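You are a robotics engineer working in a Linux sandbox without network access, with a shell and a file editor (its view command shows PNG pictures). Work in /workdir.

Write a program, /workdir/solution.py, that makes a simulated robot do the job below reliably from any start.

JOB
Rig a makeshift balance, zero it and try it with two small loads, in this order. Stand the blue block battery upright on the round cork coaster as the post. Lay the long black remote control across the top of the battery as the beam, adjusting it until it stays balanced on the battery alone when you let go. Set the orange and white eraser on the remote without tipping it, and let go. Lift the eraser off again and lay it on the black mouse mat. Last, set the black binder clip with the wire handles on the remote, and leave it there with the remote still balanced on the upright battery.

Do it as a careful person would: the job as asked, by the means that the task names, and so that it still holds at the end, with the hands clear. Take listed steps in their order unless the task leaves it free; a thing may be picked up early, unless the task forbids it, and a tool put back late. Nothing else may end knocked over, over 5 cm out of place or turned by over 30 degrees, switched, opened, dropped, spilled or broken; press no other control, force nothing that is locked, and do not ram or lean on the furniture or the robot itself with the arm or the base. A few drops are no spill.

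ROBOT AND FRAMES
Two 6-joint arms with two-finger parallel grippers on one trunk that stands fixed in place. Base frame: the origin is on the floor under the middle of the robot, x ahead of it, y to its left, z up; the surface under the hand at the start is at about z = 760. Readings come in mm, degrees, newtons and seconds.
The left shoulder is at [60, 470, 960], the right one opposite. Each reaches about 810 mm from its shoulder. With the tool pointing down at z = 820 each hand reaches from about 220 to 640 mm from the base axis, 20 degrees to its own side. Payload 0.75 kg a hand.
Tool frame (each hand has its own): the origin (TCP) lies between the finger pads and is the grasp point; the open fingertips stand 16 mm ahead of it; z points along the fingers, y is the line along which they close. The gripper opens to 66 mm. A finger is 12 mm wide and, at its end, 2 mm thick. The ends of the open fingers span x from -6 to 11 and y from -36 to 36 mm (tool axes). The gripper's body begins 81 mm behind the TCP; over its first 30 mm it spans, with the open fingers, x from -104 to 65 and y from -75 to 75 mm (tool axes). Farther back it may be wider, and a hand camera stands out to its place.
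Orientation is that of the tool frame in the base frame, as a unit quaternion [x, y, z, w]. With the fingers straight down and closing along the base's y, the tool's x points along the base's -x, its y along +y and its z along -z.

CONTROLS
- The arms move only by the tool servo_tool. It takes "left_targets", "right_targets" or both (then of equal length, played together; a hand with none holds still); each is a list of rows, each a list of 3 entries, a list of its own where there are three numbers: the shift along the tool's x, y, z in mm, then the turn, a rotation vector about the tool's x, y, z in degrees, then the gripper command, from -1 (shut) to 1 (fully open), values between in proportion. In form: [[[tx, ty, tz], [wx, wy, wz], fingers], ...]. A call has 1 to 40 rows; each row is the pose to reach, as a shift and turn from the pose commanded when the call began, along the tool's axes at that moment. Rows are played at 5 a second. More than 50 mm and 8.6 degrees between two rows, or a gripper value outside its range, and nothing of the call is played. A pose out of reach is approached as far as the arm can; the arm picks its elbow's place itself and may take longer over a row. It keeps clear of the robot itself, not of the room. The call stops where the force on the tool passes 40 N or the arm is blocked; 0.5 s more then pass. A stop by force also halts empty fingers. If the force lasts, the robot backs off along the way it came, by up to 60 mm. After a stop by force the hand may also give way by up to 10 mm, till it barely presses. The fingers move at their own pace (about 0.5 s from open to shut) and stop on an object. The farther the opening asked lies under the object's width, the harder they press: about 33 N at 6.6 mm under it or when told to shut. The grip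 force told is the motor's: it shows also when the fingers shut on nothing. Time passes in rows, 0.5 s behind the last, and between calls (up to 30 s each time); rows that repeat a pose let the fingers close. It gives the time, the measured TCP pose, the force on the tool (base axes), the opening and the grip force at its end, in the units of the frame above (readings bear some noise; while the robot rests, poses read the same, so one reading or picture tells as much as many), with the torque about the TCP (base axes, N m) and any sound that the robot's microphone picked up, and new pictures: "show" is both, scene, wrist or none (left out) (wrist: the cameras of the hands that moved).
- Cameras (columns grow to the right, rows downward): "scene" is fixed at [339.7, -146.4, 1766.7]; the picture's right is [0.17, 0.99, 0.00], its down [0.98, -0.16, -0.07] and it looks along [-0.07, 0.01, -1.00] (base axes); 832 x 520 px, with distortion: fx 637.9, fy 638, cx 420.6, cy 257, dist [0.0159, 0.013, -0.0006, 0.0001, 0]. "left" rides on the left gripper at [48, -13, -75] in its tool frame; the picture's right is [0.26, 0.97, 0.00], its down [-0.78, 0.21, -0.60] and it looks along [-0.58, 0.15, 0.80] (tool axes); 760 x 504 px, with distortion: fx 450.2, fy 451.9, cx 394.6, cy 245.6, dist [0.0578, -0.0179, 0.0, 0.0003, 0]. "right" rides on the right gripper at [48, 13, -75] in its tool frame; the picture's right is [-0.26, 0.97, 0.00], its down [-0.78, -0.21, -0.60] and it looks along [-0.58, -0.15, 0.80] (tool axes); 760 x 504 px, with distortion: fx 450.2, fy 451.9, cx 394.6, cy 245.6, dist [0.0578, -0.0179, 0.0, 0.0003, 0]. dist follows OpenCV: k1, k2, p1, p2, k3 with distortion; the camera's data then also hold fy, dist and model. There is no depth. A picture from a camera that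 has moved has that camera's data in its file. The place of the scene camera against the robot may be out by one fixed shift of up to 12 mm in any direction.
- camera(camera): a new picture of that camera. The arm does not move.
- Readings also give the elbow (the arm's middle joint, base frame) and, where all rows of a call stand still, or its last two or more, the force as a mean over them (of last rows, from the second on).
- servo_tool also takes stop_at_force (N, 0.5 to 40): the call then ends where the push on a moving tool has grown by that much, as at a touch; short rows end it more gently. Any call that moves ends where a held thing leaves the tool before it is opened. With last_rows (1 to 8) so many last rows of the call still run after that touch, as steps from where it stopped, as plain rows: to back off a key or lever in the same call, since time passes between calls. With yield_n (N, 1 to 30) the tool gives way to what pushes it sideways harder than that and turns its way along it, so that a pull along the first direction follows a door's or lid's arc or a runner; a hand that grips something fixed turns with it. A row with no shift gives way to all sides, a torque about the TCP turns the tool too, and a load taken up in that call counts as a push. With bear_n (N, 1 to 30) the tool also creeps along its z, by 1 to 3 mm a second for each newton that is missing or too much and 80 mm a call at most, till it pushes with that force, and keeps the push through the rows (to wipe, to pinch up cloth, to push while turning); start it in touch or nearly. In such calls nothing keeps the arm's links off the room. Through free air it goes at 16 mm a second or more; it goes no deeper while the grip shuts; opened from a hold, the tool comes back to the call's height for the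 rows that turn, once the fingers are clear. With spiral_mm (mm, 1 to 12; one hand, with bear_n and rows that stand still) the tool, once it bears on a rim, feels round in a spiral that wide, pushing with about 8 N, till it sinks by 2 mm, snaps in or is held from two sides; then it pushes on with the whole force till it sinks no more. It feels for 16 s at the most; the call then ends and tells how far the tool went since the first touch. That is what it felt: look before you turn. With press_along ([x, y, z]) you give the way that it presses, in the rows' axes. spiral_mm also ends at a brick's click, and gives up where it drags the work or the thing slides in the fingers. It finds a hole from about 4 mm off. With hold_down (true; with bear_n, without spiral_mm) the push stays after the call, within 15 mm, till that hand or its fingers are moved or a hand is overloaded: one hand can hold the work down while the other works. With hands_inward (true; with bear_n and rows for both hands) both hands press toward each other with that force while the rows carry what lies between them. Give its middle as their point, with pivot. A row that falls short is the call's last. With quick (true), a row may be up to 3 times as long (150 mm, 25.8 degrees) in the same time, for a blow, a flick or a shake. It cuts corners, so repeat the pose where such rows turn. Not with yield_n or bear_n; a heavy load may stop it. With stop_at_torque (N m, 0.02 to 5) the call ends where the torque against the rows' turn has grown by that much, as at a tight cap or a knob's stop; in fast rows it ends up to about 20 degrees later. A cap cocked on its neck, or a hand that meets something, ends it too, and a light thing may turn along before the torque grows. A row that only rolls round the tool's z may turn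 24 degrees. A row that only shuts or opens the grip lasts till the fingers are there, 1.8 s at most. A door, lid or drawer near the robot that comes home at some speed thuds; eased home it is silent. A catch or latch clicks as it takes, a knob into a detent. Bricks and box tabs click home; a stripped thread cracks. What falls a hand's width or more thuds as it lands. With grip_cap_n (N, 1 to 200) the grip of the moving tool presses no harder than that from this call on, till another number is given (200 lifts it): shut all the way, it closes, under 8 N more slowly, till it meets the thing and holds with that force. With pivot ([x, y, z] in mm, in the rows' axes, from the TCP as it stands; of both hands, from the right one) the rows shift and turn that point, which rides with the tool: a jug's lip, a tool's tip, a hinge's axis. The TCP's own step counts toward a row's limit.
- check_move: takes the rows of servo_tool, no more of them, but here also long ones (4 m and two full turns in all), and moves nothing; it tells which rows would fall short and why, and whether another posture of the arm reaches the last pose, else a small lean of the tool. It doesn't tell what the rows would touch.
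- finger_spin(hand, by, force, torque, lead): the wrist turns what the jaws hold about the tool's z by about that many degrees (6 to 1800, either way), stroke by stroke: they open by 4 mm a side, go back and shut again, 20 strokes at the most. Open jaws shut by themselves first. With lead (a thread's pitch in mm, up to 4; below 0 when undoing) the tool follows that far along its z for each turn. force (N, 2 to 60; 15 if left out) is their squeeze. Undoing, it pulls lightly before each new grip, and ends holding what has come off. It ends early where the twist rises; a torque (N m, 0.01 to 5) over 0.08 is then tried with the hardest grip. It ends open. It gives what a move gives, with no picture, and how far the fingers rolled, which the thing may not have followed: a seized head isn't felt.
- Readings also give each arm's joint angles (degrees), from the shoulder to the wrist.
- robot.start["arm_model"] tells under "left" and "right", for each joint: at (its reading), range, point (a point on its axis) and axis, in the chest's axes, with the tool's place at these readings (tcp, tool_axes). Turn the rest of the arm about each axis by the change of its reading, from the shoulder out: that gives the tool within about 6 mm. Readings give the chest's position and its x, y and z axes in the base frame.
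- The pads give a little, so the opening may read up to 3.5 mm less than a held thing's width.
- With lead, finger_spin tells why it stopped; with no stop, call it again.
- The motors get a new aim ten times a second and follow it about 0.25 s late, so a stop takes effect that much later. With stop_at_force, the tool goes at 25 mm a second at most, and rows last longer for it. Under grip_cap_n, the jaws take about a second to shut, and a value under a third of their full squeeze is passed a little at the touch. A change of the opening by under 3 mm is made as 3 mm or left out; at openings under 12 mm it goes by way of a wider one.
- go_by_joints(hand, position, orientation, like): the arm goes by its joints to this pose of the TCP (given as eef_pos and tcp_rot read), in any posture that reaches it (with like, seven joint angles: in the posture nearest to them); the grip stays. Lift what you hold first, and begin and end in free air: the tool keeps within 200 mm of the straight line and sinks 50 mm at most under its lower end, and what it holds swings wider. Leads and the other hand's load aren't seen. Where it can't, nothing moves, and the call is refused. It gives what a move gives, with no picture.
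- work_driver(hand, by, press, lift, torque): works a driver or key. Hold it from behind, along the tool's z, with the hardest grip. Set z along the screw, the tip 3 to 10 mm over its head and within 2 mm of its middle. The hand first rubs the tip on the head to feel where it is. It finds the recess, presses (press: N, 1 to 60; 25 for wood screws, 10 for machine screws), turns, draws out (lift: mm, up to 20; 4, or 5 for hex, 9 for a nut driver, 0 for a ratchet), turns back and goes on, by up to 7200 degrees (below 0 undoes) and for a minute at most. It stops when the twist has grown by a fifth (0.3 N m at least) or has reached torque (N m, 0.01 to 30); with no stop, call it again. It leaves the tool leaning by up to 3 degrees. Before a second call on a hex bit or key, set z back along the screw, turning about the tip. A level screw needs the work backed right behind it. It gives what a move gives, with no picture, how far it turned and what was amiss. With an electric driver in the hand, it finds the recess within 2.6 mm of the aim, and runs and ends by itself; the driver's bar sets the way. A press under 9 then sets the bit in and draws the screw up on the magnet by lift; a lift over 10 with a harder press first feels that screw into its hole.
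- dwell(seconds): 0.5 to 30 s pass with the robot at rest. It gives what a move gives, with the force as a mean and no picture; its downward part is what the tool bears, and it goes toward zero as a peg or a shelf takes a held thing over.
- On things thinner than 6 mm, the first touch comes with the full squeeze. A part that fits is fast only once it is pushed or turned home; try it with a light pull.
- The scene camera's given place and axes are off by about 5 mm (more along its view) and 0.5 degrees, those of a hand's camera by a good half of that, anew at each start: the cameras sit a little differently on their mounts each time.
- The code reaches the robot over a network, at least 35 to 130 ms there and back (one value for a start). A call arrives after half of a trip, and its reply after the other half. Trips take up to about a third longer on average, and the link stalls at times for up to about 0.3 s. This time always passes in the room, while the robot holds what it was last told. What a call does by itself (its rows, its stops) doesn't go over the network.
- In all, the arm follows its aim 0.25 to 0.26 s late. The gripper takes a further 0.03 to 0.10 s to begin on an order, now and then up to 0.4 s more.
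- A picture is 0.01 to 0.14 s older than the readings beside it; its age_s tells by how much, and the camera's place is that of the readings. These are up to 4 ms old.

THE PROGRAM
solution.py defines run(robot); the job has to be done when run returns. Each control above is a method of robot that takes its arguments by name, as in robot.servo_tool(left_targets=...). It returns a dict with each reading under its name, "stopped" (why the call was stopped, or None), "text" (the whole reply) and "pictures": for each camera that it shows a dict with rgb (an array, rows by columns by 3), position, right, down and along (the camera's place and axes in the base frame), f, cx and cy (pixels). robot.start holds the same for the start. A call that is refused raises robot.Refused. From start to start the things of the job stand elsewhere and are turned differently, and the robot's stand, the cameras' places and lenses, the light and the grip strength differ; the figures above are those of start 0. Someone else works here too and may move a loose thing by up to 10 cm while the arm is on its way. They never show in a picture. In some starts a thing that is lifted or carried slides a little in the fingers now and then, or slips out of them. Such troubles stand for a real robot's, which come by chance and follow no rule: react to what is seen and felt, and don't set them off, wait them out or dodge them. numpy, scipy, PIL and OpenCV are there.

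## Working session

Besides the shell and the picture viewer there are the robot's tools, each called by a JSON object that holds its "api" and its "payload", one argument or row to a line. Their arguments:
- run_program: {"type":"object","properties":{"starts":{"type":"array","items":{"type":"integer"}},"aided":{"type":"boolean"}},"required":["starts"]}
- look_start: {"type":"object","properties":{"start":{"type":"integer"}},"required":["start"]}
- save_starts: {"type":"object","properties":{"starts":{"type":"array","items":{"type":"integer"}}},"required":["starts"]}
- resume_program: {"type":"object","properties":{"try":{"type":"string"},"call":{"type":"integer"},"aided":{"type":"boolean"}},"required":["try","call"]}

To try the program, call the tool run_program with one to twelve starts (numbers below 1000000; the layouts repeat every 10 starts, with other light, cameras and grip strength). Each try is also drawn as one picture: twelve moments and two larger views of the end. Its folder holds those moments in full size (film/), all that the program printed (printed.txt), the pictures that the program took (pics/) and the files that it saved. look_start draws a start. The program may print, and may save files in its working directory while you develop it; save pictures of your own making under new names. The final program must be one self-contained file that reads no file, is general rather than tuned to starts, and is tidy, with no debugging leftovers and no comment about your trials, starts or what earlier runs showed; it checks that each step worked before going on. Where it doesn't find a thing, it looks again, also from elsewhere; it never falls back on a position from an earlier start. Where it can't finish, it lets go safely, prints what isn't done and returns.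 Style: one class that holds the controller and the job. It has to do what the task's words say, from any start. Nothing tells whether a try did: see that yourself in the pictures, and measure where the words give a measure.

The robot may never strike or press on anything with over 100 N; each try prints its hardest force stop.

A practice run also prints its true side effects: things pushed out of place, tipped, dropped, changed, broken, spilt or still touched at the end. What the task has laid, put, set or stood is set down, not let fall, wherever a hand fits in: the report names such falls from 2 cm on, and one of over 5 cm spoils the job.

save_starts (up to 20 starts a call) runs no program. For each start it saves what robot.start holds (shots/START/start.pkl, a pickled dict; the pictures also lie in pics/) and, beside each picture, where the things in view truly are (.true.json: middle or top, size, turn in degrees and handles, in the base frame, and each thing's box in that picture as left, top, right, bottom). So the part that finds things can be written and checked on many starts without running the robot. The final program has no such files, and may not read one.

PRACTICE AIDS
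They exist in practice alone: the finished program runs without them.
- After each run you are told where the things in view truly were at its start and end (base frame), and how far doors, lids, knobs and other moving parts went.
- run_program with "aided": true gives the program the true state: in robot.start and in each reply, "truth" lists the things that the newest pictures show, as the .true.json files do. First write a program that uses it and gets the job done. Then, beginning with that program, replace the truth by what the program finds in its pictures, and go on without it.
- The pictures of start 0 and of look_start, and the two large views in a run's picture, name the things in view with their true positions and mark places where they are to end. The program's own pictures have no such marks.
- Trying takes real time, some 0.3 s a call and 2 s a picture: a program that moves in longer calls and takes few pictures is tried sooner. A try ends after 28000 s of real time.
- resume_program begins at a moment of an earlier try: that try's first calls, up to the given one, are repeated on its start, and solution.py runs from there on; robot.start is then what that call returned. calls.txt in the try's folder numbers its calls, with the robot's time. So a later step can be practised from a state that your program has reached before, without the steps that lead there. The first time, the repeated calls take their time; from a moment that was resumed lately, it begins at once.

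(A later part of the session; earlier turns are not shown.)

{"api": "run_program", "payload": {
  "starts": [215,220,222,223,224,225,226,227,228,229,230,231],
  "aided": true
}}

```text
start 215: the program ran to its end; ended at 627 s after 296 calls; force stops 0; side effects: none; picture: runs/041_start215/film.png
truly, at the start (base frame, mm): block battery middle [460.0, -130.0, 787.0], turned -90.0 degrees; coaster middle [480.0, -10.0, 766.0], turned -90.0 degrees; remote control middle [336.0, 164.0, 769.0], turned -179.0 degrees; eraser middle [380.0, 0.0, 769.0], turned -90.0 degrees; mouse mat middle [471.0, -93.0, 761.0], turned -91.0 degrees; binder clip middle [380.0, -110.0, 771.0], turned 0.0 degrees; number pad dot key middle [410.0, 116.0, 785.0], slid to -0.0 (shut 0.0, open 4.0); number pad enter key middle [420.0, 97.0, 786.0], slid to -0.0 (shut 0.0, open 4.0); number pad zero key middle [410.0, 145.0, 785.0], slid to -0.0 (shut 0.0, open 4.0); number pad three key middle [429.0, 116.0, 786.0], slid to -0.0 (shut 0.0, open 4.0); number pad two key middle [429.0, 135.0, 786.0], slid to -0.0 (shut 0.0, open 4.0); number pad one key middle [429.0, 154.0, 786.0], slid to -0.0 (shut 0.0, open 4.0); number pad six key middle [448.0, 116.0, 787.0], slid to -0.0 (shut 0.0, open 4.0); right key middle [409.0, 178.0, 785.0], slid to -0.0 (shut 0.0, open 4.0); number pad five key middle [448.0, 135.0, 787.0], slid to -0.0 (shut 0.0, open 4.0); number pad plus key middle [458.0, 97.0, 788.0], slid to -0.0 (shut 0.0, open 4.0)
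truly, at the end (base frame, mm): block battery middle [480.0, -10.0, 793.0], turned -48.0 degrees; coaster middle [480.0, -10.0, 766.0], turned -90.0 degrees; remote control middle [480.0, -9.0, 826.0], turned -138.0 degrees; eraser middle [471.0, -137.0, 769.0], turned 180.0 degrees; mouse mat middle [472.0, -92.0, 761.0], turned -91.0 degrees; binder clip middle [491.0, 1.0, 841.0], turned -48.0 degrees; second alt key middle [408.0, 314.0, 785.0], slid to -0.0 (shut 0.0, open 4.0); fn key middle [408.0, 290.0, 785.0], slid to -0.0 (shut 0.0, open 4.0); menu key middle [409.0, 266.0, 785.0], slid to -0.0 (shut 0.0, open 4.0); second ctrl key middle [409.0, 242.0, 785.0], slid to -0.0 (shut 0.0, open 4.0); dot key middle [427.0, 311.0, 786.0], slid to -0.0 (shut 0.0, open 4.0); slash key middle [427.0, 292.0, 786.0], slid to -0.0 (shut 0.0, open 4.0); comma key middle [427.0, 331.0, 786.0], slid to -0.0 (shut 0.0, open 4.0); space key middle [408.0, 385.0, 785.0], slid to -0.0 (shut 0.0, open 4.0); m key middle [427.0, 350.0, 786.0], slid to -0.0 (shut 0.0, open 4.0); second shift key middle [428.0, 257.0, 786.0], slid to -0.0 (shut 0.0, open 4.0)
truly, parts that move: number pad dot key slides from 0 (shut) to 4 (open) mm: -0 at the start, -0 to -0 on the way, -0 at the end; number pad enter key slides from 0 (shut) to 4 (open) mm: -0 at the start, -0 to -0 on the way, -0 at the end; number pad zero key slides from 0 (shut) to 4 (open) mm: -0 at the start, -0 to -0 on the way, -0 at the end; number pad three key slides from 0 (shut) to 4 (open) mm: -0 at the start, -0 to -0 on the way, -0 at the end; number pad two key slides from 0 (shut) to 4 (open) mm: -0 at the start, -0 to -0 on the way, -0 at the end; number pad one key slides from 0 (shut) to 4 (open) mm: -0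 at the start, -0 to -0 on the way, -0 at the end; number pad six key slides from 0 (shut) to 4 (open) mm: -0 at the start, -0 to -0 on the way, -0 at the end; right key slides from 0 (shut) to 4 (open) mm: -0 at the start, -0 to -0 on the way, -0 at the end
key 295.6
The job is done.
calls 297 pictures 61 real 788 s events 1

start 220: the program ran to its end; ended at 1296 s after 575 calls; force stops 0; side effects: none; picture: runs/041_start220/film.png
truly, at the start (base frame, mm): block battery middle [410.0, -180.0, 787.0], turned -90.0 degrees; coaster middle [430.0, -60.0, 766.0], turned -90.0 degrees; remote control middle [290.0, 168.0, 769.0], turned 175.0 degrees; eraser middle [330.0, -50.0, 769.0], turned -90.0 degrees; mouse mat middle [421.0, -143.0, 761.0], turned -91.0 degrees; binder clip middle [330.0, -160.0, 771.0], turned 0.0 degrees; number pad dot key middle [360.0, 66.0, 785.0], slid to -0.0 (shut 0.0, open 4.0); number pad enter key middle [370.0, 47.0, 786.0], slid to -0.0 (shut 0.0, open 4.0); number pad three key middle [379.0, 66.0, 786.0], slid to -0.0 (shut 0.0, open 4.0); number pad zero key middle [360.0, 95.0, 785.0], slid to -0.0 (shut 0.0, open 4.0); number pad two key middle [379.0, 85.0, 786.0], slid to -0.0 (shut 0.0, open 4.0); number pad six key middle [398.0, 66.0, 787.0], slid to -0.0 (shut 0.0, open 4.0); number pad one key middle [379.0, 104.0, 786.0], slid to -0.0 (shut 0.0, open 4.0); number pad five key middle [398.0, 85.0, 787.0], slid to -0.0 (shut 0.0, open 4.0); number pad plus key middle [408.0, 47.0, 788.0], slid to -0.0 (shut 0.0, open 4.0); number pad four key middle [398.0, 105.0, 787.0], slid to -0.0 (shut 0.0, open 4.0)
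truly, at the end (base frame, mm): block battery middle [432.0, -59.0, 793.0], turned -55.0 degrees; coaster middle [430.0, -59.0, 766.0], turned -90.0 degrees; remote control middle [431.0, -57.0, 826.0], turned -146.0 degrees; eraser middle [422.0, -187.0, 774.0], turned 180.0 degrees; mouse mat middle [422.0, -142.0, 761.0], turned -91.0 degrees; binder clip middle [422.0, -64.0, 841.0], turned 125.0 degrees; space key middle [358.0, 335.0, 785.0], slid to -0.0 (shut 0.0, open 4.0); second alt key middle [358.0, 264.0, 785.0], slid to -0.0 (shut 0.0, open 4.0); n key middle [377.0, 319.0, 786.0], slid to -0.0 (shut 0.0, open 4.0); m key middle [377.0, 300.0, 786.0], slid to -0.0 (shut 0.0, open 4.0); b key middle [377.0, 338.0, 786.0], slid to -0.0 (shut 0.0, open 4.0); comma key middle [377.0, 281.0, 786.0], slid to -0.0 (shut 0.0, open 4.0); fn key middle [358.0, 240.0, 785.0], slid to -0.0 (shut 0.0, open 4.0); v key middle [376.0, 357.0, 786.0], slid to -0.0 (shut 0.0, open 4.0); dot key middle [377.0, 262.0, 786.0], slid to -0.0 (shut 0.0, open 4.0); j key middle [396.0, 309.0, 787.0], slid to -0.0 (shut 0.0, open 4.0)
truly, parts that move: number pad dot key slides from 0 (shut) to 4 (open) mm: -0 at the start, -0 to -0 on the way, -0 at the end; number pad enter key slides from 0 (shut) to 4 (open) mm: -0 at the start, -0 to -0 on the way, -0 at the end; number pad three key slides from 0 (shut) to 4 (open) mm: -0 at the start, -0 to -0 on the way, -0 at the end; number pad zero key slides from 0 (shut) to 4 (open) mm: -0 at the start, -0 to -0 on the way, -0 at the end; number pad two key slides from 0 (shut) to 4 (open) mm: -0 at the start, -0 to -0 on the way, -0 at the end; number pad six key slides from 0 (shut) to 4 (open) mm: -0 at the start, -0 to -0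 on the way, -0 at the end; number pad one key slides from 0 (shut) to 4 (open) mm: -0 at the start, -0 to -0 on the way, -0 at the end; number pad five key slides from 0 (shut) to 4 (open) mm: -0 at the start, -0 to -0 on the way, -0 at the end
key 340.3
Setback: stopped in row 13 (right hand): the held thing left the tool; the commanded pose is now the measured one
Setback: stopped in row 11 (right hand): the held thing left the tool; the commanded pose is now the measured one
Setback: the binder clip is not where it was
Setback: stopped in row 9 (right hand): the held thing left the tool; the commanded pose is now the measured one
The job is done.
calls 576 pictures 118 real 1485 s events 14

start 222: the program ran to its end; ended at 640 s after 299 calls; force stops 0; side effects: none; picture: runs/041_start222/film.png
truly, at the start (base frame, mm): block battery middle [460.0, -180.0, 787.0], turned -90.0 degrees; coaster middle [480.0, -60.0, 766.0], turned -90.0 degrees; remote control middle [323.0, 170.0, 769.0], turned -175.0 degrees; eraser middle [380.0, -50.0, 769.0], turned -90.0 degrees; mouse mat middle [471.0, -143.0, 761.0], turned -91.0 degrees; binder clip middle [380.0, -160.0, 771.0], turned 0.0 degrees; computer glass door middle [599.0, -331.0, 996.0], turned to 0.0 degrees (shut 0.0, open 48.0); number pad dot key middle [410.0, 66.0, 785.0], slid to -0.0 (shut 0.0, open 4.0); number pad zero key middle [410.0, 95.0, 785.0], slid to -0.0 (shut 0.0, open 4.0); number pad enter key middle [420.0, 47.0, 786.0], slid to -0.0 (shut 0.0, open 4.0); right key middle [409.0, 128.0, 785.0], slid to -0.0 (shut 0.0, open 4.0); number pad three key middle [429.0, 66.0, 786.0], slid to -0.0 (shut 0.0, open 4.0); number pad two key middle [429.0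, 85.0, 786.0], slid to -0.0 (shut 0.0, open 4.0); down key middle [409.0, 147.0, 785.0], slid to -0.0 (shut 0.0, open 4.0); number pad one key middle [429.0, 104.0, 786.0], slid to -0.0 (shut 0.0, open 4.0); left key middle [409.0, 166.0, 785.0], slid to -0.0 (shut 0.0, open 4.0)
truly, at the end (base frame, mm): block battery middle [483.0, -60.0, 793.0], turned -52.0 degrees; coaster middle [480.0, -61.0, 766.0], turned -90.0 degrees; remote control middle [482.0, -59.0, 826.0], turned -142.0 degrees; eraser middle [471.0, -189.0, 769.0], turned 179.0 degrees; mouse mat middle [472.0, -143.0, 761.0], turned -91.0 degrees; binder clip middle [493.0, -49.0, 841.0], turned -51.0 degrees; space key middle [408.0, 335.0, 785.0], slid to -0.0 (shut 0.0, open 4.0); second alt key middle [408.0, 264.0, 785.0], slid to -0.0 (shut 0.0, open 4.0); fn key middle [408.0, 240.0, 785.0], slid to -0.0 (shut 0.0, open 4.0); n key middle [427.0, 319.0, 786.0], slid to -0.0 (shut 0.0, open 4.0); m key middle [427.0, 300.0, 786.0], slid to -0.0 (shut 0.0, open 4.0); b key middle [427.0, 338.0, 786.0], slid to -0.0 (shut 0.0, open 4.0); comma key middle [427.0, 281.0, 786.0], slid to -0.0 (shut 0.0, open 4.0); v key middle [426.0, 357.0, 786.0], slid to -0.0 (shut 0.0, open 4.0); dot key middle [427.0, 261.0, 786.0], slid to -0.0 (shut 0.0, open 4.0); menu key middle [409.0, 216.0, 785.0], slid to -0.0 (shut 0.0, open 4.0)
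truly, parts that move: computer glass door turns from 0 (shut) to 48 (open) degrees: 0 at the start, 0 to 0 on the way, 0 at the end; number pad dot key slides from 0 (shut) to 4 (open) mm: -0 at the start, -0 to -0 on the way, -0 at the end; number pad zero key slides from 0 (shut) to 4 (open) mm: -0 at the start, -0 to -0 on the way, -0 at the end; number pad enter key slides from 0 (shut) to 4 (open) mm: -0 at the start, -0 to -0 on the way, -0 at the end; right key slides from 0 (shut) to 4 (open) mm: -0 at the start, -0 to -0 on the way, -0 at the end; number pad three key slides from 0 (shut) to 4 (open) mm: -0 at the start, -0 to -0 on the way, -0 at the end; number pad two key slides from 0 (shut) to 4 (open) mm: -0 at the start, -0 to -0 on the way, -0 at the end; down key slides from 0 (shut) to 4 (open) mm: -0 at the start, -0 to -0 on the way, -0 at the end
key 357.7
The job is done.
calls 300 pictures 61 real 768 s events 0

start 223: the program ran to its end; ended at 919 s after 400 calls; force stops 0; side effects: none; picture: runs/041_start223/film.png
truly, at the start (base frame, mm): block battery middle [410.0, -180.0, 787.0], turned -90.0 degrees; coaster middle [430.0, -60.0, 766.0], turned -90.0 degrees; remote control middle [283.0, 124.0, 769.0], turned 13.0 degrees; eraser middle [330.0, -50.0, 769.0], turned -90.0 degrees; mouse mat middle [421.0, -143.0, 761.0], turned -91.0 degrees; binder clip middle [330.0, -160.0, 771.0], turned 0.0 degrees; number pad dot key middle [360.0, 66.0, 785.0], slid to -0.0 (shut 0.0, open 4.0); number pad enter key middle [370.0, 47.0, 786.0], slid to -0.0 (shut 0.0, open 4.0); number pad zero key middle [360.0, 95.0, 785.0], slid to -0.0 (shut 0.0, open 4.0); number pad three key middle [379.0, 66.0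, 786.0], slid to -0.0 (shut 0.0, open 4.0); number pad two key middle [379.0, 85.0, 786.0], slid to -0.0 (shut 0.0, open 4.0); number pad six key middle [398.0, 66.0, 787.0], slid to -0.0 (shut 0.0, open 4.0); number pad one key middle [379.0, 104.0, 786.0], slid to -0.0 (shut 0.0, open 4.0); number pad plus key middle [408.0, 47.0, 788.0], slid to -0.0 (shut 0.0, open 4.0); right key middle [359.0, 128.0, 785.0], slid to -0.0 (shut 0.0, open 4.0); number pad five key middle [398.0, 85.0, 787.0], slid to -0.0 (shut 0.0, open 4.0)
truly, at the end (base frame, mm): block battery middle [431.0, -58.0, 793.0], turned -52.0 degrees; coaster middle [431.0, -60.0, 766.0], turned -90.0 degrees; remote control middle [431.0, -59.0, 826.0], turned -142.0 degrees; eraser middle [422.0, -186.0, 769.0], turned 180.0 degrees; mouse mat middle [422.0, -143.0, 761.0], turned -91.0 degrees; binder clip middle [442.0, -50.0, 841.0], turned -52.0 degrees; space key middle [358.0, 335.0, 785.0], slid to -0.0 (shut 0.0, open 4.0); second alt key middle [358.0, 264.0, 785.0], slid to -0.0 (shut 0.0, open 4.0); n key middle [377.0, 319.0, 786.0], slid to -0.0 (shut 0.0, open 4.0); m key middle [377.0, 300.0, 786.0], slid to -0.0 (shut 0.0, open 4.0); b key middle [377.0, 338.0, 786.0], slid to -0.0 (shut 0.0, open 4.0); comma key middle [377.0, 281.0, 786.0], slid to -0.0 (shut 0.0, open 4.0); fn key middle [358.0, 240.0, 785.0], slid to -0.0 (shut 0.0, open 4.0); v key middle [376.0, 357.0, 786.0], slid to -0.0 (shut 0.0, open 4.0); dot key middle [377.0, 262.0, 786.0], slid to -0.0 (shut 0.0, open 4.0); j key middle [396.0, 309.0, 787.0], slid to -0.0 (shut 0.0, open 4.0)
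truly, parts that move: number pad dot key slides from 0 (shut) to 4 (open) mm: -0 at the start, -0 to -0 on the way, -0 at the end; number pad enter key slides from 0 (shut) to 4 (open) mm: -0 at the start, -0 to -0 on the way, -0 at the end; number pad zero key slides from 0 (shut) to 4 (open) mm: -0 at the start, -0 to -0 on the way, -0 at the end; number pad three key slides from 0 (shut) to 4 (open) mm: -0 at the start, -0 to -0 on the way, -0 at the end; number pad two key slides from 0 (shut) to 4 (open) mm: -0 at the start, -0 to -0 on the way, -0 at the end; number pad six key slides from 0 (shut) to 4 (open) mm: -0 at the start, -0 to -0 on the way, -0 at the end; number pad one key slides from 0 (shut) to 4 (open) mm: -0 at the start, -0 to -0 on the way, -0 at the end; number pad plus key slides from 0 (shut) to 4 (open) mm: -0 at the start, -0 to -0 on the way, -0 at the end
key 265.5
Setback: stopped in row 11 (left hand): the held thing left the tool; the commanded pose is now the measured one
The job is done.
calls 401 pictures 83 real 1117 s events 13

start 224: the program ran to its end; ended at 689 s after 303 calls; force stops 0; side effects: none; picture: runs/041_start224/film.png
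truly, at the start (base frame, mm): block battery middle [410.0, -130.0, 787.0], turned -90.0 degrees; coaster middle [430.0, -10.0, 766.0], turned -90.0 degrees; remote control middle [279.0, 190.0, 769.0], turned -172.0 degrees; eraser middle [330.0, 0.0, 769.0], turned -90.0 degrees; mouse mat middle [422.0, -93.0, 761.0], turned -91.0 degrees; binder clip middle [330.0, -110.0, 771.0], turned 0.0 degrees; number pad zero key middle [360.0, 145.0, 785.0], slid to -0.0 (shut 0.0, open 4.0); number pad dot key middle [360.0, 116.0, 785.0], slid to -0.0 (shut 0.0, open 4.0); number pad two key middle [379.0, 135.0, 786.0], slid to -0.0 (shut 0.0, open 4.0); number pad three key middle [379.0, 116.0, 786.0], slid to -0.0 (shut 0.0, open 4.0); number pad enter key middle [370.0, 97.0, 786.0], slid to -0.0 (shut 0.0, open 4.0); number pad one key middle [379.0, 154.0, 786.0], slid to -0.0 (shut 0.0, open 4.0); right key middle [359.0, 178.0, 785.0], slid to -0.0 (shut 0.0, open 4.0); number pad five key middle [398.0, 136.0, 787.0], slid to -0.0 (shut 0.0, open 4.0); number pad six key middle [398.0, 117.0, 787.0], slid to -0.0 (shut 0.0, open 4.0); number pad four key middle [398.0, 155.0, 787.0], slid to -0.0 (shut 0.0, open 4.0)
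truly, at the end (base frame, mm): block battery middle [431.0, -9.0, 793.0], turned -53.0 degrees; coaster middle [430.0, -10.0, 766.0], turned -90.0 degrees; remote control middle [432.0, -9.0, 826.0], turned -143.0 degrees; eraser middle [422.0, -138.0, 769.0], turned -180.0 degrees; mouse mat middle [422.0, -92.0, 761.0], turned -91.0 degrees; binder clip middle [442.0, -2.0, 841.0], turned -53.0 degrees; second alt key middle [358.0, 314.0, 785.0], slid to -0.0 (shut 0.0, open 4.0); fn key middle [358.0, 290.0, 785.0], slid to -0.0 (shut 0.0, open 4.0); menu key middle [359.0, 266.0, 785.0], slid to -0.0 (shut 0.0, open 4.0); dot key middle [377.0, 312.0, 786.0], slid to -0.0 (shut 0.0, open 4.0); slash key middle [377.0, 293.0, 786.0], slid to -0.0 (shut 0.0, open 4.0); comma key middle [377.0, 331.0, 786.0], slid to -0.0 (shut 0.0, open 4.0); second ctrl key middle [359.0, 242.0, 785.0], slid to -0.0 (shut 0.0, open 4.0); m key middle [377.0, 350.0, 786.0], slid to -0.0 (shut 0.0, open 4.0); second shift key middle [378.0, 257.0, 786.0], slid to -0.0 (shut 0.0, open 4.0); space key middle [357.0, 385.0, 785.0], slid to -0.0 (shut 0.0, open 4.0)
truly, parts that move: number pad zero key slides from 0 (shut) to 4 (open) mm: -0 at the start, -0 to -0 on the way, -0 at the end; number pad dot key slides from 0 (shut) to 4 (open) mm: -0 at the start, -0 to -0 on the way, -0 at the end; number pad two key slides from 0 (shut) to 4 (open) mm: -0 at the start, -0 to -0 on the way, -0 at the end; number pad three key slides from 0 (shut) to 4 (open) mm: -0 at the start, -0 to -0 on the way, -0 at the end; number pad enter key slides from 0 (shut) to 4 (open) mm: -0 at the start, -0 to -0 on the way, -0 at the end; number pad one key slides from 0 (shut) to 4 (open) mm: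 -0 at the start, -0 to -0 on the way, -0 at the end; right key slides from 0 (shut) to 4 (open) mm: -0 at the start, -0 to -0 on the way, -0 at the end; number pad five key slides from 0 (shut) to 4 (open) mm: -0 at the start, -0 to -0 on the way, -0 at the end
key 264.6
Setback: the remote control is not where it was
The job is done.
calls 304 pictures 66 real 821 s events 4

start 225: the program ran to its end; ended at 626 s after 292 calls; force stops 0; side effects: none; picture: runs/041_start225/film.png
truly, at the start (base frame, mm): block battery middle [460.0, -130.0, 787.0], turned -90.0 degrees; coaster middle [480.0, -10.0, 766.0], turned -90.0 degrees; remote control middle [336.0, 164.0, 769.0], turned -179.0 degrees; eraser middle [380.0, 0.0, 769.0], turned -90.0 degrees; mouse mat middle [471.0, -93.0, 761.0], turned -91.0 degrees; binder clip middle [380.0, -110.0, 771.0], turned 0.0 degrees; number pad dot key middle [410.0, 116.0, 785.0], slid to -0.0 (shut 0.0, open 4.0); number pad enter key middle [420.0, 97.0, 786.0], slid to -0.0 (shut 0.0, open 4.0); number pad zero key middle [410.0, 145.0, 785.0], slid to -0.0 (shut 0.0, open 4.0); number pad three key middle [429.0, 116.0, 786.0], slid to -0.0 (shut 0.0, open 4.0); number pad two key middle [429.0, 135.0, 786.0], slid to -0.0 (shut 0.0, open 4.0); number pad one key middle [429.0, 154.0, 786.0], slid to -0.0 (shut 0.0, open 4.0); right key middle [409.0, 178.0, 785.0], slid to -0.0 (shut 0.0, open 4.0); number pad six key middle [448.0, 116.0, 787.0], slid to -0.0 (shut 0.0, open 4.0); number pad plus key middle [458.0, 97.0, 788.0], slid to -0.0 (shut 0.0, open 4.0); number pad five key middle [448.0, 135.0, 787.0], slid to -0.0 (shut 0.0, open 4.0)
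truly, at the end (base frame, mm): block battery middle [481.0, -11.0, 793.0], turned -47.0 degrees; coaster middle [481.0, -10.0, 766.0], turned -90.0 degrees; remote control middle [480.0, -9.0, 826.0], turned -138.0 degrees; eraser middle [471.0, -137.0, 769.0], turned 180.0 degrees; mouse mat middle [472.0, -93.0, 761.0], turned -91.0 degrees; binder clip middle [490.0, -1.0, 841.0], turned -48.0 degrees; second alt key middle [408.0, 314.0, 785.0], slid to -0.0 (shut 0.0, open 4.0); fn key middle [408.0, 290.0, 785.0], slid to -0.0 (shut 0.0, open 4.0); menu key middle [409.0, 266.0, 785.0], slid to -0.0 (shut 0.0, open 4.0); second ctrl key middle [409.0, 242.0, 785.0], slid to -0.0 (shut 0.0, open 4.0); dot key middle [427.0, 311.0, 786.0], slid to -0.0 (shut 0.0, open 4.0); slash key middle [427.0, 292.0, 786.0], slid to -0.0 (shut 0.0, open 4.0); comma key middle [427.0, 331.0, 786.0], slid to -0.0 (shut 0.0, open 4.0); space key middle [408.0, 385.0, 785.0], slid to -0.0 (shut 0.0, open 4.0); m key middle [427.0, 350.0, 786.0], slid to -0.0 (shut 0.0, open 4.0); second shift key middle [428.0, 257.0, 786.0], slid to -0.0 (shut 0.0, open 4.0)
truly, parts that move: number pad dot key slides from 0 (shut) to 4 (open) mm: -0 at the start, -0 to -0 on the way, -0 at the end; number pad enter key slides from 0 (shut) to 4 (open) mm: -0 at the start, -0 to -0 on the way, -0 at the end; number pad zero key slides from 0 (shut) to 4 (open) mm: -0 at the start, -0 to -0 on the way, -0 at the end; number pad three key slides from 0 (shut) to 4 (open) mm: -0 at the start, -0 to -0 on the way, -0 at the end; number pad two key slides from 0 (shut) to 4 (open) mm: -0 at the start, -0 to -0 on the way, -0 at the end; number pad one key slides from 0 (shut) to 4 (open) mm: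 -0 at the start, -0 to -0 on the way, -0 at the end; right key slides from 0 (shut) to 4 (open) mm: -0 at the start, -0 to -0 on the way, -0 at the end; number pad six key slides from 0 (shut) to 4 (open) mm: -0 at the start, -0 to -0 on the way, -0 at the end
key 297.4
The job is done.
calls 293 pictures 61 real 762 s events 2

start 226: the program ran to its end; ended at 680 s after 328 calls; force stops 0; side effects: none; picture: runs/041_start226/film.png
truly, at the start (base frame, mm): block battery middle [410.0, -130.0, 787.0], turned -90.0 degrees; coaster middle [430.0, -10.0, 766.0], turned -90.0 degrees; remote control middle [285.0, 171.0, 769.0], turned 175.0 degrees; eraser middle [330.0, 0.0, 769.0], turned -90.0 degrees; mouse mat middle [422.0, -93.0, 761.0], turned -91.0 degrees; binder clip middle [330.0, -110.0, 771.0], turned 0.0 degrees; computer glass door middle [549.0, -281.0, 996.0], turned to 0.0 degrees (shut 0.0, open 48.0); number pad enter key middle [370.0, 97.0, 786.0], slid to -0.0 (shut 0.0, open 4.0); number pad dot key middle [360.0, 116.0, 785.0], slid to -0.0 (shut 0.0, open 4.0); number pad three key middle [379.0, 116.0, 786.0], slid to -0.0 (shut 0.0, open 4.0); number pad zero key middle [360.0, 145.0, 785.0], slid to -0.0 (shut 0.0, open 4.0); number pad two key middle [379.0, 135.0, 786.0], slid to -0.0 (shut 0.0, open 4.0); number pad six key middle [398.0, 117.0, 787.0], slid to -0.0 (shut 0.0, open 4.0); number pad plus key middle [408.0, 98.0, 788.0], slid to -0.0 (shut 0.0, open 4.0); number pad one key middle [379.0, 154.0, 786.0], slid to -0.0 (shut 0.0, open 4.0); number pad five key middle [398.0, 136.0, 787.0], slid to -0.0 (shut 0.0, open 4.0)
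truly, at the end (base frame, mm): block battery middle [430.0, -10.0, 793.0], turned -52.0 degrees; coaster middle [430.0, -10.0, 766.0], turned -90.0 degrees; remote control middle [430.0, -10.0, 826.0], turned -142.0 degrees; eraser middle [420.0, -137.0, 769.0], turned 180.0 degrees; mouse mat middle [422.0, -92.0, 761.0], turned -91.0 degrees; binder clip middle [441.0, -1.0, 841.0], turned -52.0 degrees; second alt key middle [358.0, 314.0, 785.0], slid to -0.0 (shut 0.0, open 4.0); fn key middle [358.0, 290.0, 785.0], slid to -0.0 (shut 0.0, open 4.0); menu key middle [359.0, 266.0, 785.0], slid to -0.0 (shut 0.0, open 4.0); dot key middle [377.0, 312.0, 786.0], slid to -0.0 (shut 0.0, open 4.0); slash key middle [377.0, 293.0, 786.0], slid to -0.0 (shut 0.0, open 4.0); comma key middle [377.0, 331.0, 786.0], slid to -0.0 (shut 0.0, open 4.0); second ctrl key middle [359.0, 242.0, 785.0], slid to -0.0 (shut 0.0, open 4.0); m key middle [377.0, 350.0, 786.0], slid to -0.0 (shut 0.0, open 4.0); second shift key middle [378.0, 257.0, 786.0], slid to -0.0 (shut 0.0, open 4.0); space key middle [357.0, 385.0, 785.0], slid to -0.0 (shut 0.0, open 4.0)
truly, parts that move: computer glass door turns from 0 (shut) to 48 (open) degrees: 0 at the start, 0 to 0 on the way, 0 at the end; number pad enter key slides from 0 (shut) to 4 (open) mm: -0 at the start, -0 to -0 on the way, -0 at the end; number pad dot key slides from 0 (shut) to 4 (open) mm: -0 at the start, -0 to -0 on the way, -0 at the end; number pad three key slides from 0 (shut) to 4 (open) mm: -0 at the start, -0 to -0 on the way, -0 at the end; number pad zero key slides from 0 (shut) to 4 (open) mm: -0 at the start, -0 to -0 on the way, -0 at the end; number pad two key slides from 0 (shut) to 4 (open) mm: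 -0 at the start, -0 to -0 on the way, -0 at the end; number pad six key slides from 0 (shut) to 4 (open) mm: -0 at the start, -0 to -0 on the way, -0 at the end; number pad plus key slides from 0 (shut) to 4 (open) mm: -0 at the start, -0 to -0 on the way, -0 at the end
key 302.2
Setback: the binder clip is not where it was
The job is done.
calls 329 pictures 66 real 860 s events 1

start 227: the program ran to its end; ended at 619 s after 293 calls; force stops 0; side effects: none; picture: runs/041_start227/film.png
truly, at the start (base frame, mm): block battery middle [460.0, -130.0, 787.0], turned -90.0 degrees; coaster middle [480.0, -10.0, 766.0], turned -90.0 degrees; remote control middle [330.0, 177.0, 769.0], turned 5.0 degrees; eraser middle [380.0, 0.0, 769.0], turned -90.0 degrees; mouse mat middle [471.0, -93.0, 761.0], turned -91.0 degrees; binder clip middle [380.0, -110.0, 771.0], turned 0.0 degrees; computer glass door middle [599.0, -281.0, 996.0], turned to 0.0 degrees (shut 0.0, open 48.0); number pad dot key middle [410.0, 116.0, 785.0], slid to -0.0 (shut 0.0, open 4.0); number pad enter key middle [420.0, 97.0, 786.0], slid to -0.0 (shut 0.0, open 4.0); number pad zero key middle [410.0, 145.0, 785.0], slid to -0.0 (shut 0.0, open 4.0); number pad three key middle [429.0, 116.0, 786.0], slid to -0.0 (shut 0.0, open 4.0); number pad two key middle [429.0, 135.0, 786.0], slid to -0.0 (shut 0.0, open 4.0); back thumb button middle [539.0, -157.0, 784.0], slid to -0.0 (shut 0.0, open 1.0); forward thumb button middle [538.0, -141.0, 784.0], slid to -0.0 (shut 0.0, open 1.0); number pad six key middle [448.0, 116.0, 787.0], slid to -0.0 (shut 0.0, open 4.0); number pad one key middle [429.0, 154.0, 786.0], slid to -0.0 (shut 0.0, open 4.0)
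truly, at the end (base frame, mm): block battery middle [480.0, -8.0, 793.0], turned -47.0 degrees; coaster middle [480.0, -10.0, 766.0], turned -90.0 degrees; remote control middle [479.0, -9.0, 826.0], turned 43.0 degrees; eraser middle [472.0, -138.0, 769.0], turned -179.0 degrees; mouse mat middle [472.0, -93.0, 761.0], turned -91.0 degrees; binder clip middle [489.0, 1.0, 841.0], turned -47.0 degrees; second alt key middle [408.0, 314.0, 785.0], slid to -0.0 (shut 0.0, open 4.0); fn key middle [408.0, 290.0, 785.0], slid to -0.0 (shut 0.0, open 4.0); menu key middle [409.0, 266.0, 785.0], slid to -0.0 (shut 0.0, open 4.0); second ctrl key middle [409.0, 242.0, 785.0], slid to -0.0 (shut 0.0, open 4.0); dot key middle [427.0, 311.0, 786.0], slid to -0.0 (shut 0.0, open 4.0); space key middle [408.0, 385.0, 785.0], slid to -0.0 (shut 0.0, open 4.0); comma key middle [427.0, 331.0, 786.0], slid to -0.0 (shut 0.0, open 4.0); slash key middle [427.0, 292.0, 786.0], slid to -0.0 (shut 0.0, open 4.0); m key middle [427.0, 350.0, 786.0], slid to -0.0 (shut 0.0, open 4.0); second shift key middle [428.0, 257.0, 786.0], slid to -0.0 (shut 0.0, open 4.0)
truly, parts that move: computer glass door turns from 0 (shut) to 48 (open) degrees: 0 at the start, 0 to 0 on the way, 0 at the end; number pad dot key slides from 0 (shut) to 4 (open) mm: -0 at the start, -0 to -0 on the way, -0 at the end; number pad enter key slides from 0 (shut) to 4 (open) mm: -0 at the start, -0 to -0 on the way, -0 at the end; number pad zero key slides from 0 (shut) to 4 (open) mm: -0 at the start, -0 to -0 on the way, -0 at the end; number pad three key slides from 0 (shut) to 4 (open) mm: -0 at the start, -0 to -0 on the way, -0 at the end; number pad two key slides from 0 (shut) to 4 (open) mm: -0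 at the start, -0 to -0 on the way, -0 at the end; back thumb button slides from 0 (shut) to 1 (open) mm: -0 at the start, -0 to -0 on the way, -0 at the end; forward thumb button slides from 0 (shut) to 1 (open) mm: -0 at the start, -0 to -0 on the way, -0 at the end
key 296.5
The job is done.
calls 294 pictures 61 real 784 s events 4

start 228: the program ran to its end; ended at 630 s after 303 calls; force stops 0; side effects: none; picture: runs/041_start228/film.png
truly, at the start (base frame, mm): block battery middle [460.0, -130.0, 787.0], turned -90.0 degrees; coaster middle [480.0, -10.0, 766.0], turned -90.0 degrees; remote control middle [329.0, 173.0, 769.0], turned -169.0 degrees; eraser middle [380.0, 0.0, 769.0], turned -90.0 degrees; mouse mat middle [471.0, -93.0, 761.0], turned -91.0 degrees; binder clip middle [380.0, -110.0, 771.0], turned 0.0 degrees; number pad dot key middle [410.0, 116.0, 785.0], slid to -0.0 (shut 0.0, open 4.0); number pad zero key middle [410.0, 145.0, 785.0], slid to -0.0 (shut 0.0, open 4.0); number pad enter key middle [420.0, 97.0, 786.0], slid to -0.0 (shut 0.0, open 4.0); right key middle [409.0, 178.0, 785.0], slid to -0.0 (shut 0.0, open 4.0); number pad three key middle [429.0, 116.0, 786.0], slid to -0.0 (shut 0.0, open 4.0); number pad two key middle [429.0, 135.0, 786.0], slid to -0.0 (shut 0.0, open 4.0); number pad one key middle [429.0, 154.0, 786.0], slid to -0.0 (shut 0.0, open 4.0); down key middle [409.0, 197.0, 785.0], slid to -0.0 (shut 0.0, open 4.0); computer glass door middle [599.0, -281.0, 996.0], turned to 0.0 degrees (shut 0.0, open 48.0); number pad six key middle [448.0, 116.0, 787.0], slid to -0.0 (shut 0.0, open 4.0)
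truly, at the end (base frame, mm): block battery middle [480.0, -9.0, 793.0], turned -46.0 degrees; coaster middle [480.0, -10.0, 766.0], turned -90.0 degrees; remote control middle [478.0, -7.0, 826.0], turned -138.0 degrees; eraser middle [472.0, -138.0, 769.0], turned 179.0 degrees; mouse mat middle [472.0, -93.0, 761.0], turned -91.0 degrees; binder clip middle [488.0, 1.0, 841.0], turned -47.0 degrees; second alt key middle [408.0, 314.0, 785.0], slid to -0.0 (shut 0.0, open 4.0); fn key middle [408.0, 290.0, 785.0], slid to -0.0 (shut 0.0, open 4.0); menu key middle [409.0, 266.0, 785.0], slid to -0.0 (shut 0.0, open 4.0); second ctrl key middle [409.0, 242.0, 785.0], slid to -0.0 (shut 0.0, open 4.0); dot key middle [427.0, 311.0, 786.0], slid to -0.0 (shut 0.0, open 4.0); slash key middle [427.0, 292.0, 786.0], slid to -0.0 (shut 0.0, open 4.0); comma key middle [427.0, 331.0, 786.0], slid to -0.0 (shut 0.0, open 4.0); space key middle [408.0, 385.0, 785.0], slid to -0.0 (shut 0.0, open 4.0); m key middle [427.0, 350.0, 786.0], slid to -0.0 (shut 0.0, open 4.0); second shift key middle [428.0, 257.0, 786.0], slid to -0.0 (shut 0.0, open 4.0)
truly, parts that move: number pad dot key slides from 0 (shut) to 4 (open) mm: -0 at the start, -0 to -0 on the way, -0 at the end; number pad zero key slides from 0 (shut) to 4 (open) mm: -0 at the start, -0 to -0 on the way, -0 at the end; number pad enter key slides from 0 (shut) to 4 (open) mm: -0 at the start, -0 to -0 on the way, -0 at the end; right key slides from 0 (shut) to 4 (open) mm: -0 at the start, -0 to -0 on the way, -0 at the end; number pad three key slides from 0 (shut) to 4 (open) mm: -0 at the start, -0 to -0 on the way, -0 at the end; number pad two key slides from 0 (shut) to 4 (open) mm: -0 at the start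, -0 to -0 on the way, -0 at the end; number pad one key slides from 0 (shut) to 4 (open) mm: -0 at the start, -0 to -0 on the way, -0 at the end; down key slides from 0 (shut) to 4 (open) mm: -0 at the start, -0 to -0 on the way, -0 at the end
key 295.4
The job is done.
calls 304 pictures 61 real 784 s events 4

start 229: the program ran to its end; ended at 799 s after 372 calls; force stops 0; side effects: none; picture: runs/041_start229/film.png
truly, at the start (base frame, mm): block battery middle [460.0, -180.0, 787.0], turned -90.0 degrees; coaster middle [480.0, -60.0, 766.0], turned -90.0 degrees; remote control middle [330.0, 121.0, 769.0], turned -10.0 degrees; eraser middle [380.0, -50.0, 769.0], turned -90.0 degrees; mouse mat middle [471.0, -143.0, 761.0], turned -91.0 degrees; binder clip middle [380.0, -160.0, 771.0], turned 0.0 degrees; number pad dot key middle [410.0, 66.0, 785.0], slid to -0.0 (shut 0.0, open 4.0); number pad enter key middle [420.0, 47.0, 786.0], slid to -0.0 (shut 0.0, open 4.0); number pad zero key middle [410.0, 95.0, 785.0], slid to -0.0 (shut 0.0, open 4.0); number pad three key middle [429.0, 66.0, 786.0], slid to -0.0 (shut 0.0, open 4.0); number pad two key middle [429.0, 85.0, 786.0], slid to -0.0 (shut 0.0, open 4.0); number pad six key middle [448.0, 66.0, 787.0], slid to -0.0 (shut 0.0, open 4.0); number pad one key middle [429.0, 104.0, 786.0], slid to -0.0 (shut 0.0, open 4.0); number pad plus key middle [458.0, 47.0, 788.0], slid to -0.0 (shut 0.0, open 4.0); number pad five key middle [448.0, 85.0, 787.0], slid to -0.0 (shut 0.0, open 4.0); right key middle [409.0, 128.0, 785.0], slid to -0.0 (shut 0.0, open 4.0)
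truly, at the end (base frame, mm): block battery middle [481.0, -60.0, 793.0], turned -50.0 degrees; coaster middle [481.0, -60.0, 766.0], turned -90.0 degrees; remote control middle [481.0, -58.0, 826.0], turned 40.0 degrees; eraser middle [473.0, -188.0, 769.0], turned -180.0 degrees; mouse mat middle [472.0, -143.0, 761.0], turned -91.0 degrees; binder clip middle [471.0, -66.0, 841.0], turned 130.0 degrees; space key middle [408.0, 335.0, 785.0], slid to -0.0 (shut 0.0, open 4.0); second alt key middle [408.0, 264.0, 785.0], slid to -0.0 (shut 0.0, open 4.0); n key middle [427.0, 319.0, 786.0], slid to -0.0 (shut 0.0, open 4.0); m key middle [427.0, 300.0, 786.0], slid to -0.0 (shut 0.0, open 4.0); fn key middle [408.0, 240.0, 785.0], slid to -0.0 (shut 0.0, open 4.0); b key middle [427.0, 338.0, 786.0], slid to -0.0 (shut 0.0, open 4.0); comma key middle [427.0, 281.0, 786.0], slid to -0.0 (shut 0.0, open 4.0); v key middle [426.0, 357.0, 786.0], slid to -0.0 (shut 0.0, open 4.0); dot key middle [427.0, 261.0, 786.0], slid to -0.0 (shut 0.0, open 4.0); alt key middle [407.0, 407.0, 785.0], slid to -0.0 (shut 0.0, open 4.0)
truly, parts that move: number pad dot key slides from 0 (shut) to 4 (open) mm: -0 at the start, -0 to -0 on the way, -0 at the end; number pad enter key slides from 0 (shut) to 4 (open) mm: -0 at the start, -0 to -0 on the way, -0 at the end; number pad zero key slides from 0 (shut) to 4 (open) mm: -0 at the start, -0 to -0 on the way, -0 at the end; number pad three key slides from 0 (shut) to 4 (open) mm: -0 at the start, -0 to -0 on the way, -0 at the end; number pad two key slides from 0 (shut) to 4 (open) mm: -0 at the start, -0 to -0 on the way, -0 at the end; number pad six key slides from 0 (shut) to 4 (open) mm: -0 at the start, -0 to -0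 on the way, -0 at the end; number pad one key slides from 0 (shut) to 4 (open) mm: -0 at the start, -0 to -0 on the way, -0 at the end; number pad plus key slides from 0 (shut) to 4 (open) mm: -0 at the start, -0 to -0 on the way, -0 at the end
key 347.8
Setback: the binder clip is not where it was
The job is done.
calls 373 pictures 76 real 989 s events 5

start 230: the program ran to its end; ended at 622 s after 294 calls; force stops 0; side effects: none; picture: runs/041_start230/film.png
truly, at the start (base frame, mm): block battery middle [410.0, -180.0, 787.0], turned -90.0 degrees; coaster middle [430.0, -60.0, 766.0], turned -90.0 degrees; remote control middle [290.0, 168.0, 769.0], turned 175.0 degrees; eraser middle [330.0, -50.0, 769.0], turned -90.0 degrees; mouse mat middle [421.0, -143.0, 761.0], turned -91.0 degrees; binder clip middle [330.0, -160.0, 771.0], turned 0.0 degrees; number pad zero key middle [360.0, 95.0, 785.0], slid to -0.0 (shut 0.0, open 4.0); number pad dot key middle [360.0, 66.0, 785.0], slid to -0.0 (shut 0.0, open 4.0); number pad two key middle [379.0, 85.0, 786.0], slid to -0.0 (shut 0.0, open 4.0); number pad three key middle [379.0, 66.0, 786.0], slid to -0.0 (shut 0.0, open 4.0); number pad one key middle [379.0, 104.0, 786.0], slid to -0.0 (shut 0.0, open 4.0); number pad enter key middle [370.0, 47.0, 786.0], slid to -0.0 (shut 0.0, open 4.0); number pad five key middle [398.0, 85.0, 787.0], slid to -0.0 (shut 0.0, open 4.0); number pad six key middle [398.0, 66.0, 787.0], slid to -0.0 (shut 0.0, open 4.0); right key middle [359.0, 128.0, 785.0], slid to -0.0 (shut 0.0, open 4.0); number pad four key middle [398.0, 105.0, 787.0], slid to -0.0 (shut 0.0, open 4.0)
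truly, at the end (base frame, mm): block battery middle [430.0, -61.0, 793.0], turned -52.0 degrees; coaster middle [430.0, -60.0, 766.0], turned -90.0 degrees; remote control middle [429.0, -60.0, 826.0], turned -142.0 degrees; eraser middle [423.0, -187.0, 769.0], turned 180.0 degrees; mouse mat middle [422.0, -143.0, 761.0], turned -91.0 degrees; binder clip middle [440.0, -52.0, 841.0], turned -52.0 degrees; space key middle [358.0, 335.0, 785.0], slid to -0.0 (shut 0.0, open 4.0); second alt key middle [358.0, 264.0, 785.0], slid to -0.0 (shut 0.0, open 4.0); n key middle [377.0, 319.0, 786.0], slid to -0.0 (shut 0.0, open 4.0); m key middle [377.0, 300.0, 786.0], slid to -0.0 (shut 0.0, open 4.0); b key middle [377.0, 338.0, 786.0], slid to -0.0 (shut 0.0, open 4.0); comma key middle [377.0, 281.0, 786.0], slid to -0.0 (shut 0.0, open 4.0); fn key middle [358.0, 240.0, 785.0], slid to -0.0 (shut 0.0, open 4.0); v key middle [376.0, 357.0, 786.0], slid to -0.0 (shut 0.0, open 4.0); dot key middle [377.0, 262.0, 786.0], slid to -0.0 (shut 0.0, open 4.0); j key middle [396.0, 309.0, 787.0], slid to -0.0 (shut 0.0, open 4.0)
truly, parts that move: number pad zero key slides from 0 (shut) to 4 (open) mm: -0 at the start, -0 to -0 on the way, -0 at the end; number pad dot key slides from 0 (shut) to 4 (open) mm: -0 at the start, -0 to -0 on the way, -0 at the end; number pad two key slides from 0 (shut) to 4 (open) mm: -0 at the start, -0 to -0 on the way, -0 at the end; number pad three key slides from 0 (shut) to 4 (open) mm: -0 at the start, -0 to -0 on the way, -0 at the end; number pad one key slides from 0 (shut) to 4 (open) mm: -0 at the start, -0 to -0 on the way, -0 at the end; number pad enter key slides from 0 (shut) to 4 (open) mm: -0 at the start, -0 to -0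 on the way, -0 at the end; number pad five key slides from 0 (shut) to 4 (open) mm: -0 at the start, -0 to -0 on the way, -0 at the end; number pad six key slides from 0 (shut) to 4 (open) mm: -0 at the start, -0 to -0 on the way, -0 at the end
key 343.1
The job is done.
calls 295 pictures 61 real 773 s events 1

start 231: the program ran to its end; ended at 708 s after 313 calls; force stops 0; side effects: none; picture: runs/041_start231/film.png
truly, at the start (base frame, mm): block battery middle [410.0, -130.0, 787.0], turned -90.0 degrees; coaster middle [430.0, -10.0, 766.0], turned -90.0 degrees; remote control middle [274.0, 205.0, 769.0], turned 5.0 degrees; eraser middle [330.0, 0.0, 769.0], turned -90.0 degrees; mouse mat middle [421.0, -93.0, 761.0], turned -91.0 degrees; binder clip middle [330.0, -110.0, 771.0], turned 0.0 degrees; computer glass door middle [549.0, -281.0, 996.0], turned to 0.0 degrees (shut 0.0, open 48.0); number pad dot key middle [360.0, 116.0, 785.0], slid to -0.0 (shut 0.0, open 4.0); number pad zero key middle [360.0, 145.0, 785.0], slid to -0.0 (shut 0.0, open 4.0); number pad two key middle [379.0, 135.0, 786.0], slid to -0.0 (shut 0.0, open 4.0); number pad three key middle [379.0, 116.0, 786.0], slid to -0.0 (shut 0.0, open 4.0); number pad enter key middle [370.0, 97.0, 786.0], slid to -0.0 (shut 0.0, open 4.0); number pad one key middle [379.0, 154.0, 786.0], slid to -0.0 (shut 0.0, open 4.0); right key middle [359.0, 178.0, 785.0], slid to -0.0 (shut 0.0, open 4.0); number pad five key middle [398.0, 135.0, 787.0], slid to -0.0 (shut 0.0, open 4.0); number pad six key middle [398.0, 116.0, 787.0], slid to -0.0 (shut 0.0, open 4.0)
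truly, at the end (base frame, mm): block battery middle [431.0, -9.0, 793.0], turned -54.0 degrees; coaster middle [430.0, -10.0, 766.0], turned -90.0 degrees; remote control middle [430.0, -9.0, 826.0], turned 36.0 degrees; eraser middle [421.0, -139.0, 769.0], turned 180.0 degrees; mouse mat middle [421.0, -93.0, 761.0], turned -91.0 degrees; binder clip middle [440.0, -2.0, 841.0], turned -54.0 degrees; second alt key middle [358.0, 314.0, 785.0], slid to -0.0 (shut 0.0, open 4.0); fn key middle [358.0, 290.0, 785.0], slid to -0.0 (shut 0.0, open 4.0); menu key middle [359.0, 266.0, 785.0], slid to -0.0 (shut 0.0, open 4.0); dot key middle [377.0, 312.0, 786.0], slid to -0.0 (shut 0.0, open 4.0); slash key middle [377.0, 292.0, 786.0], slid to -0.0 (shut 0.0, open 4.0); comma key middle [377.0, 331.0, 786.0], slid to -0.0 (shut 0.0, open 4.0); second ctrl key middle [359.0, 242.0, 785.0], slid to -0.0 (shut 0.0, open 4.0); m key middle [377.0, 350.0, 786.0], slid to -0.0 (shut 0.0, open 4.0); second shift key middle [378.0, 257.0, 786.0], slid to -0.0 (shut 0.0, open 4.0); space key middle [358.0, 385.0, 785.0], slid to -0.0 (shut 0.0, open 4.0)
truly, parts that move: computer glass door turns from 0 (shut) to 48 (open) degrees: 0 at the start, 0 to 0 on the way, 0 at the end; number pad dot key slides from 0 (shut) to 4 (open) mm: -0 at the start, -0 to -0 on the way, -0 at the end; number pad zero key slides from 0 (shut) to 4 (open) mm: -0 at the start, -0 to -0 on the way, -0 at the end; number pad two key slides from 0 (shut) to 4 (open) mm: -0 at the start, -0 to -0 on the way, -0 at the end; number pad three key slides from 0 (shut) to 4 (open) mm: -0 at the start, -0 to -0 on the way, -0 at the end; number pad enter key slides from 0 (shut) to 4 (open) mm: -0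 at the start, -0 to -0 on the way, -0 at the end; number pad one key slides from 0 (shut) to 4 (open) mm: -0 at the start, -0 to -0 on the way, -0 at the end; right key slides from 0 (shut) to 4 (open) mm: -0 at the start, -0 to -0 on the way, -0 at the end
key 368.8
Setback: the remote control is not where it was
The job is done.
calls 314 pictures 66 real 856 s events 1
```

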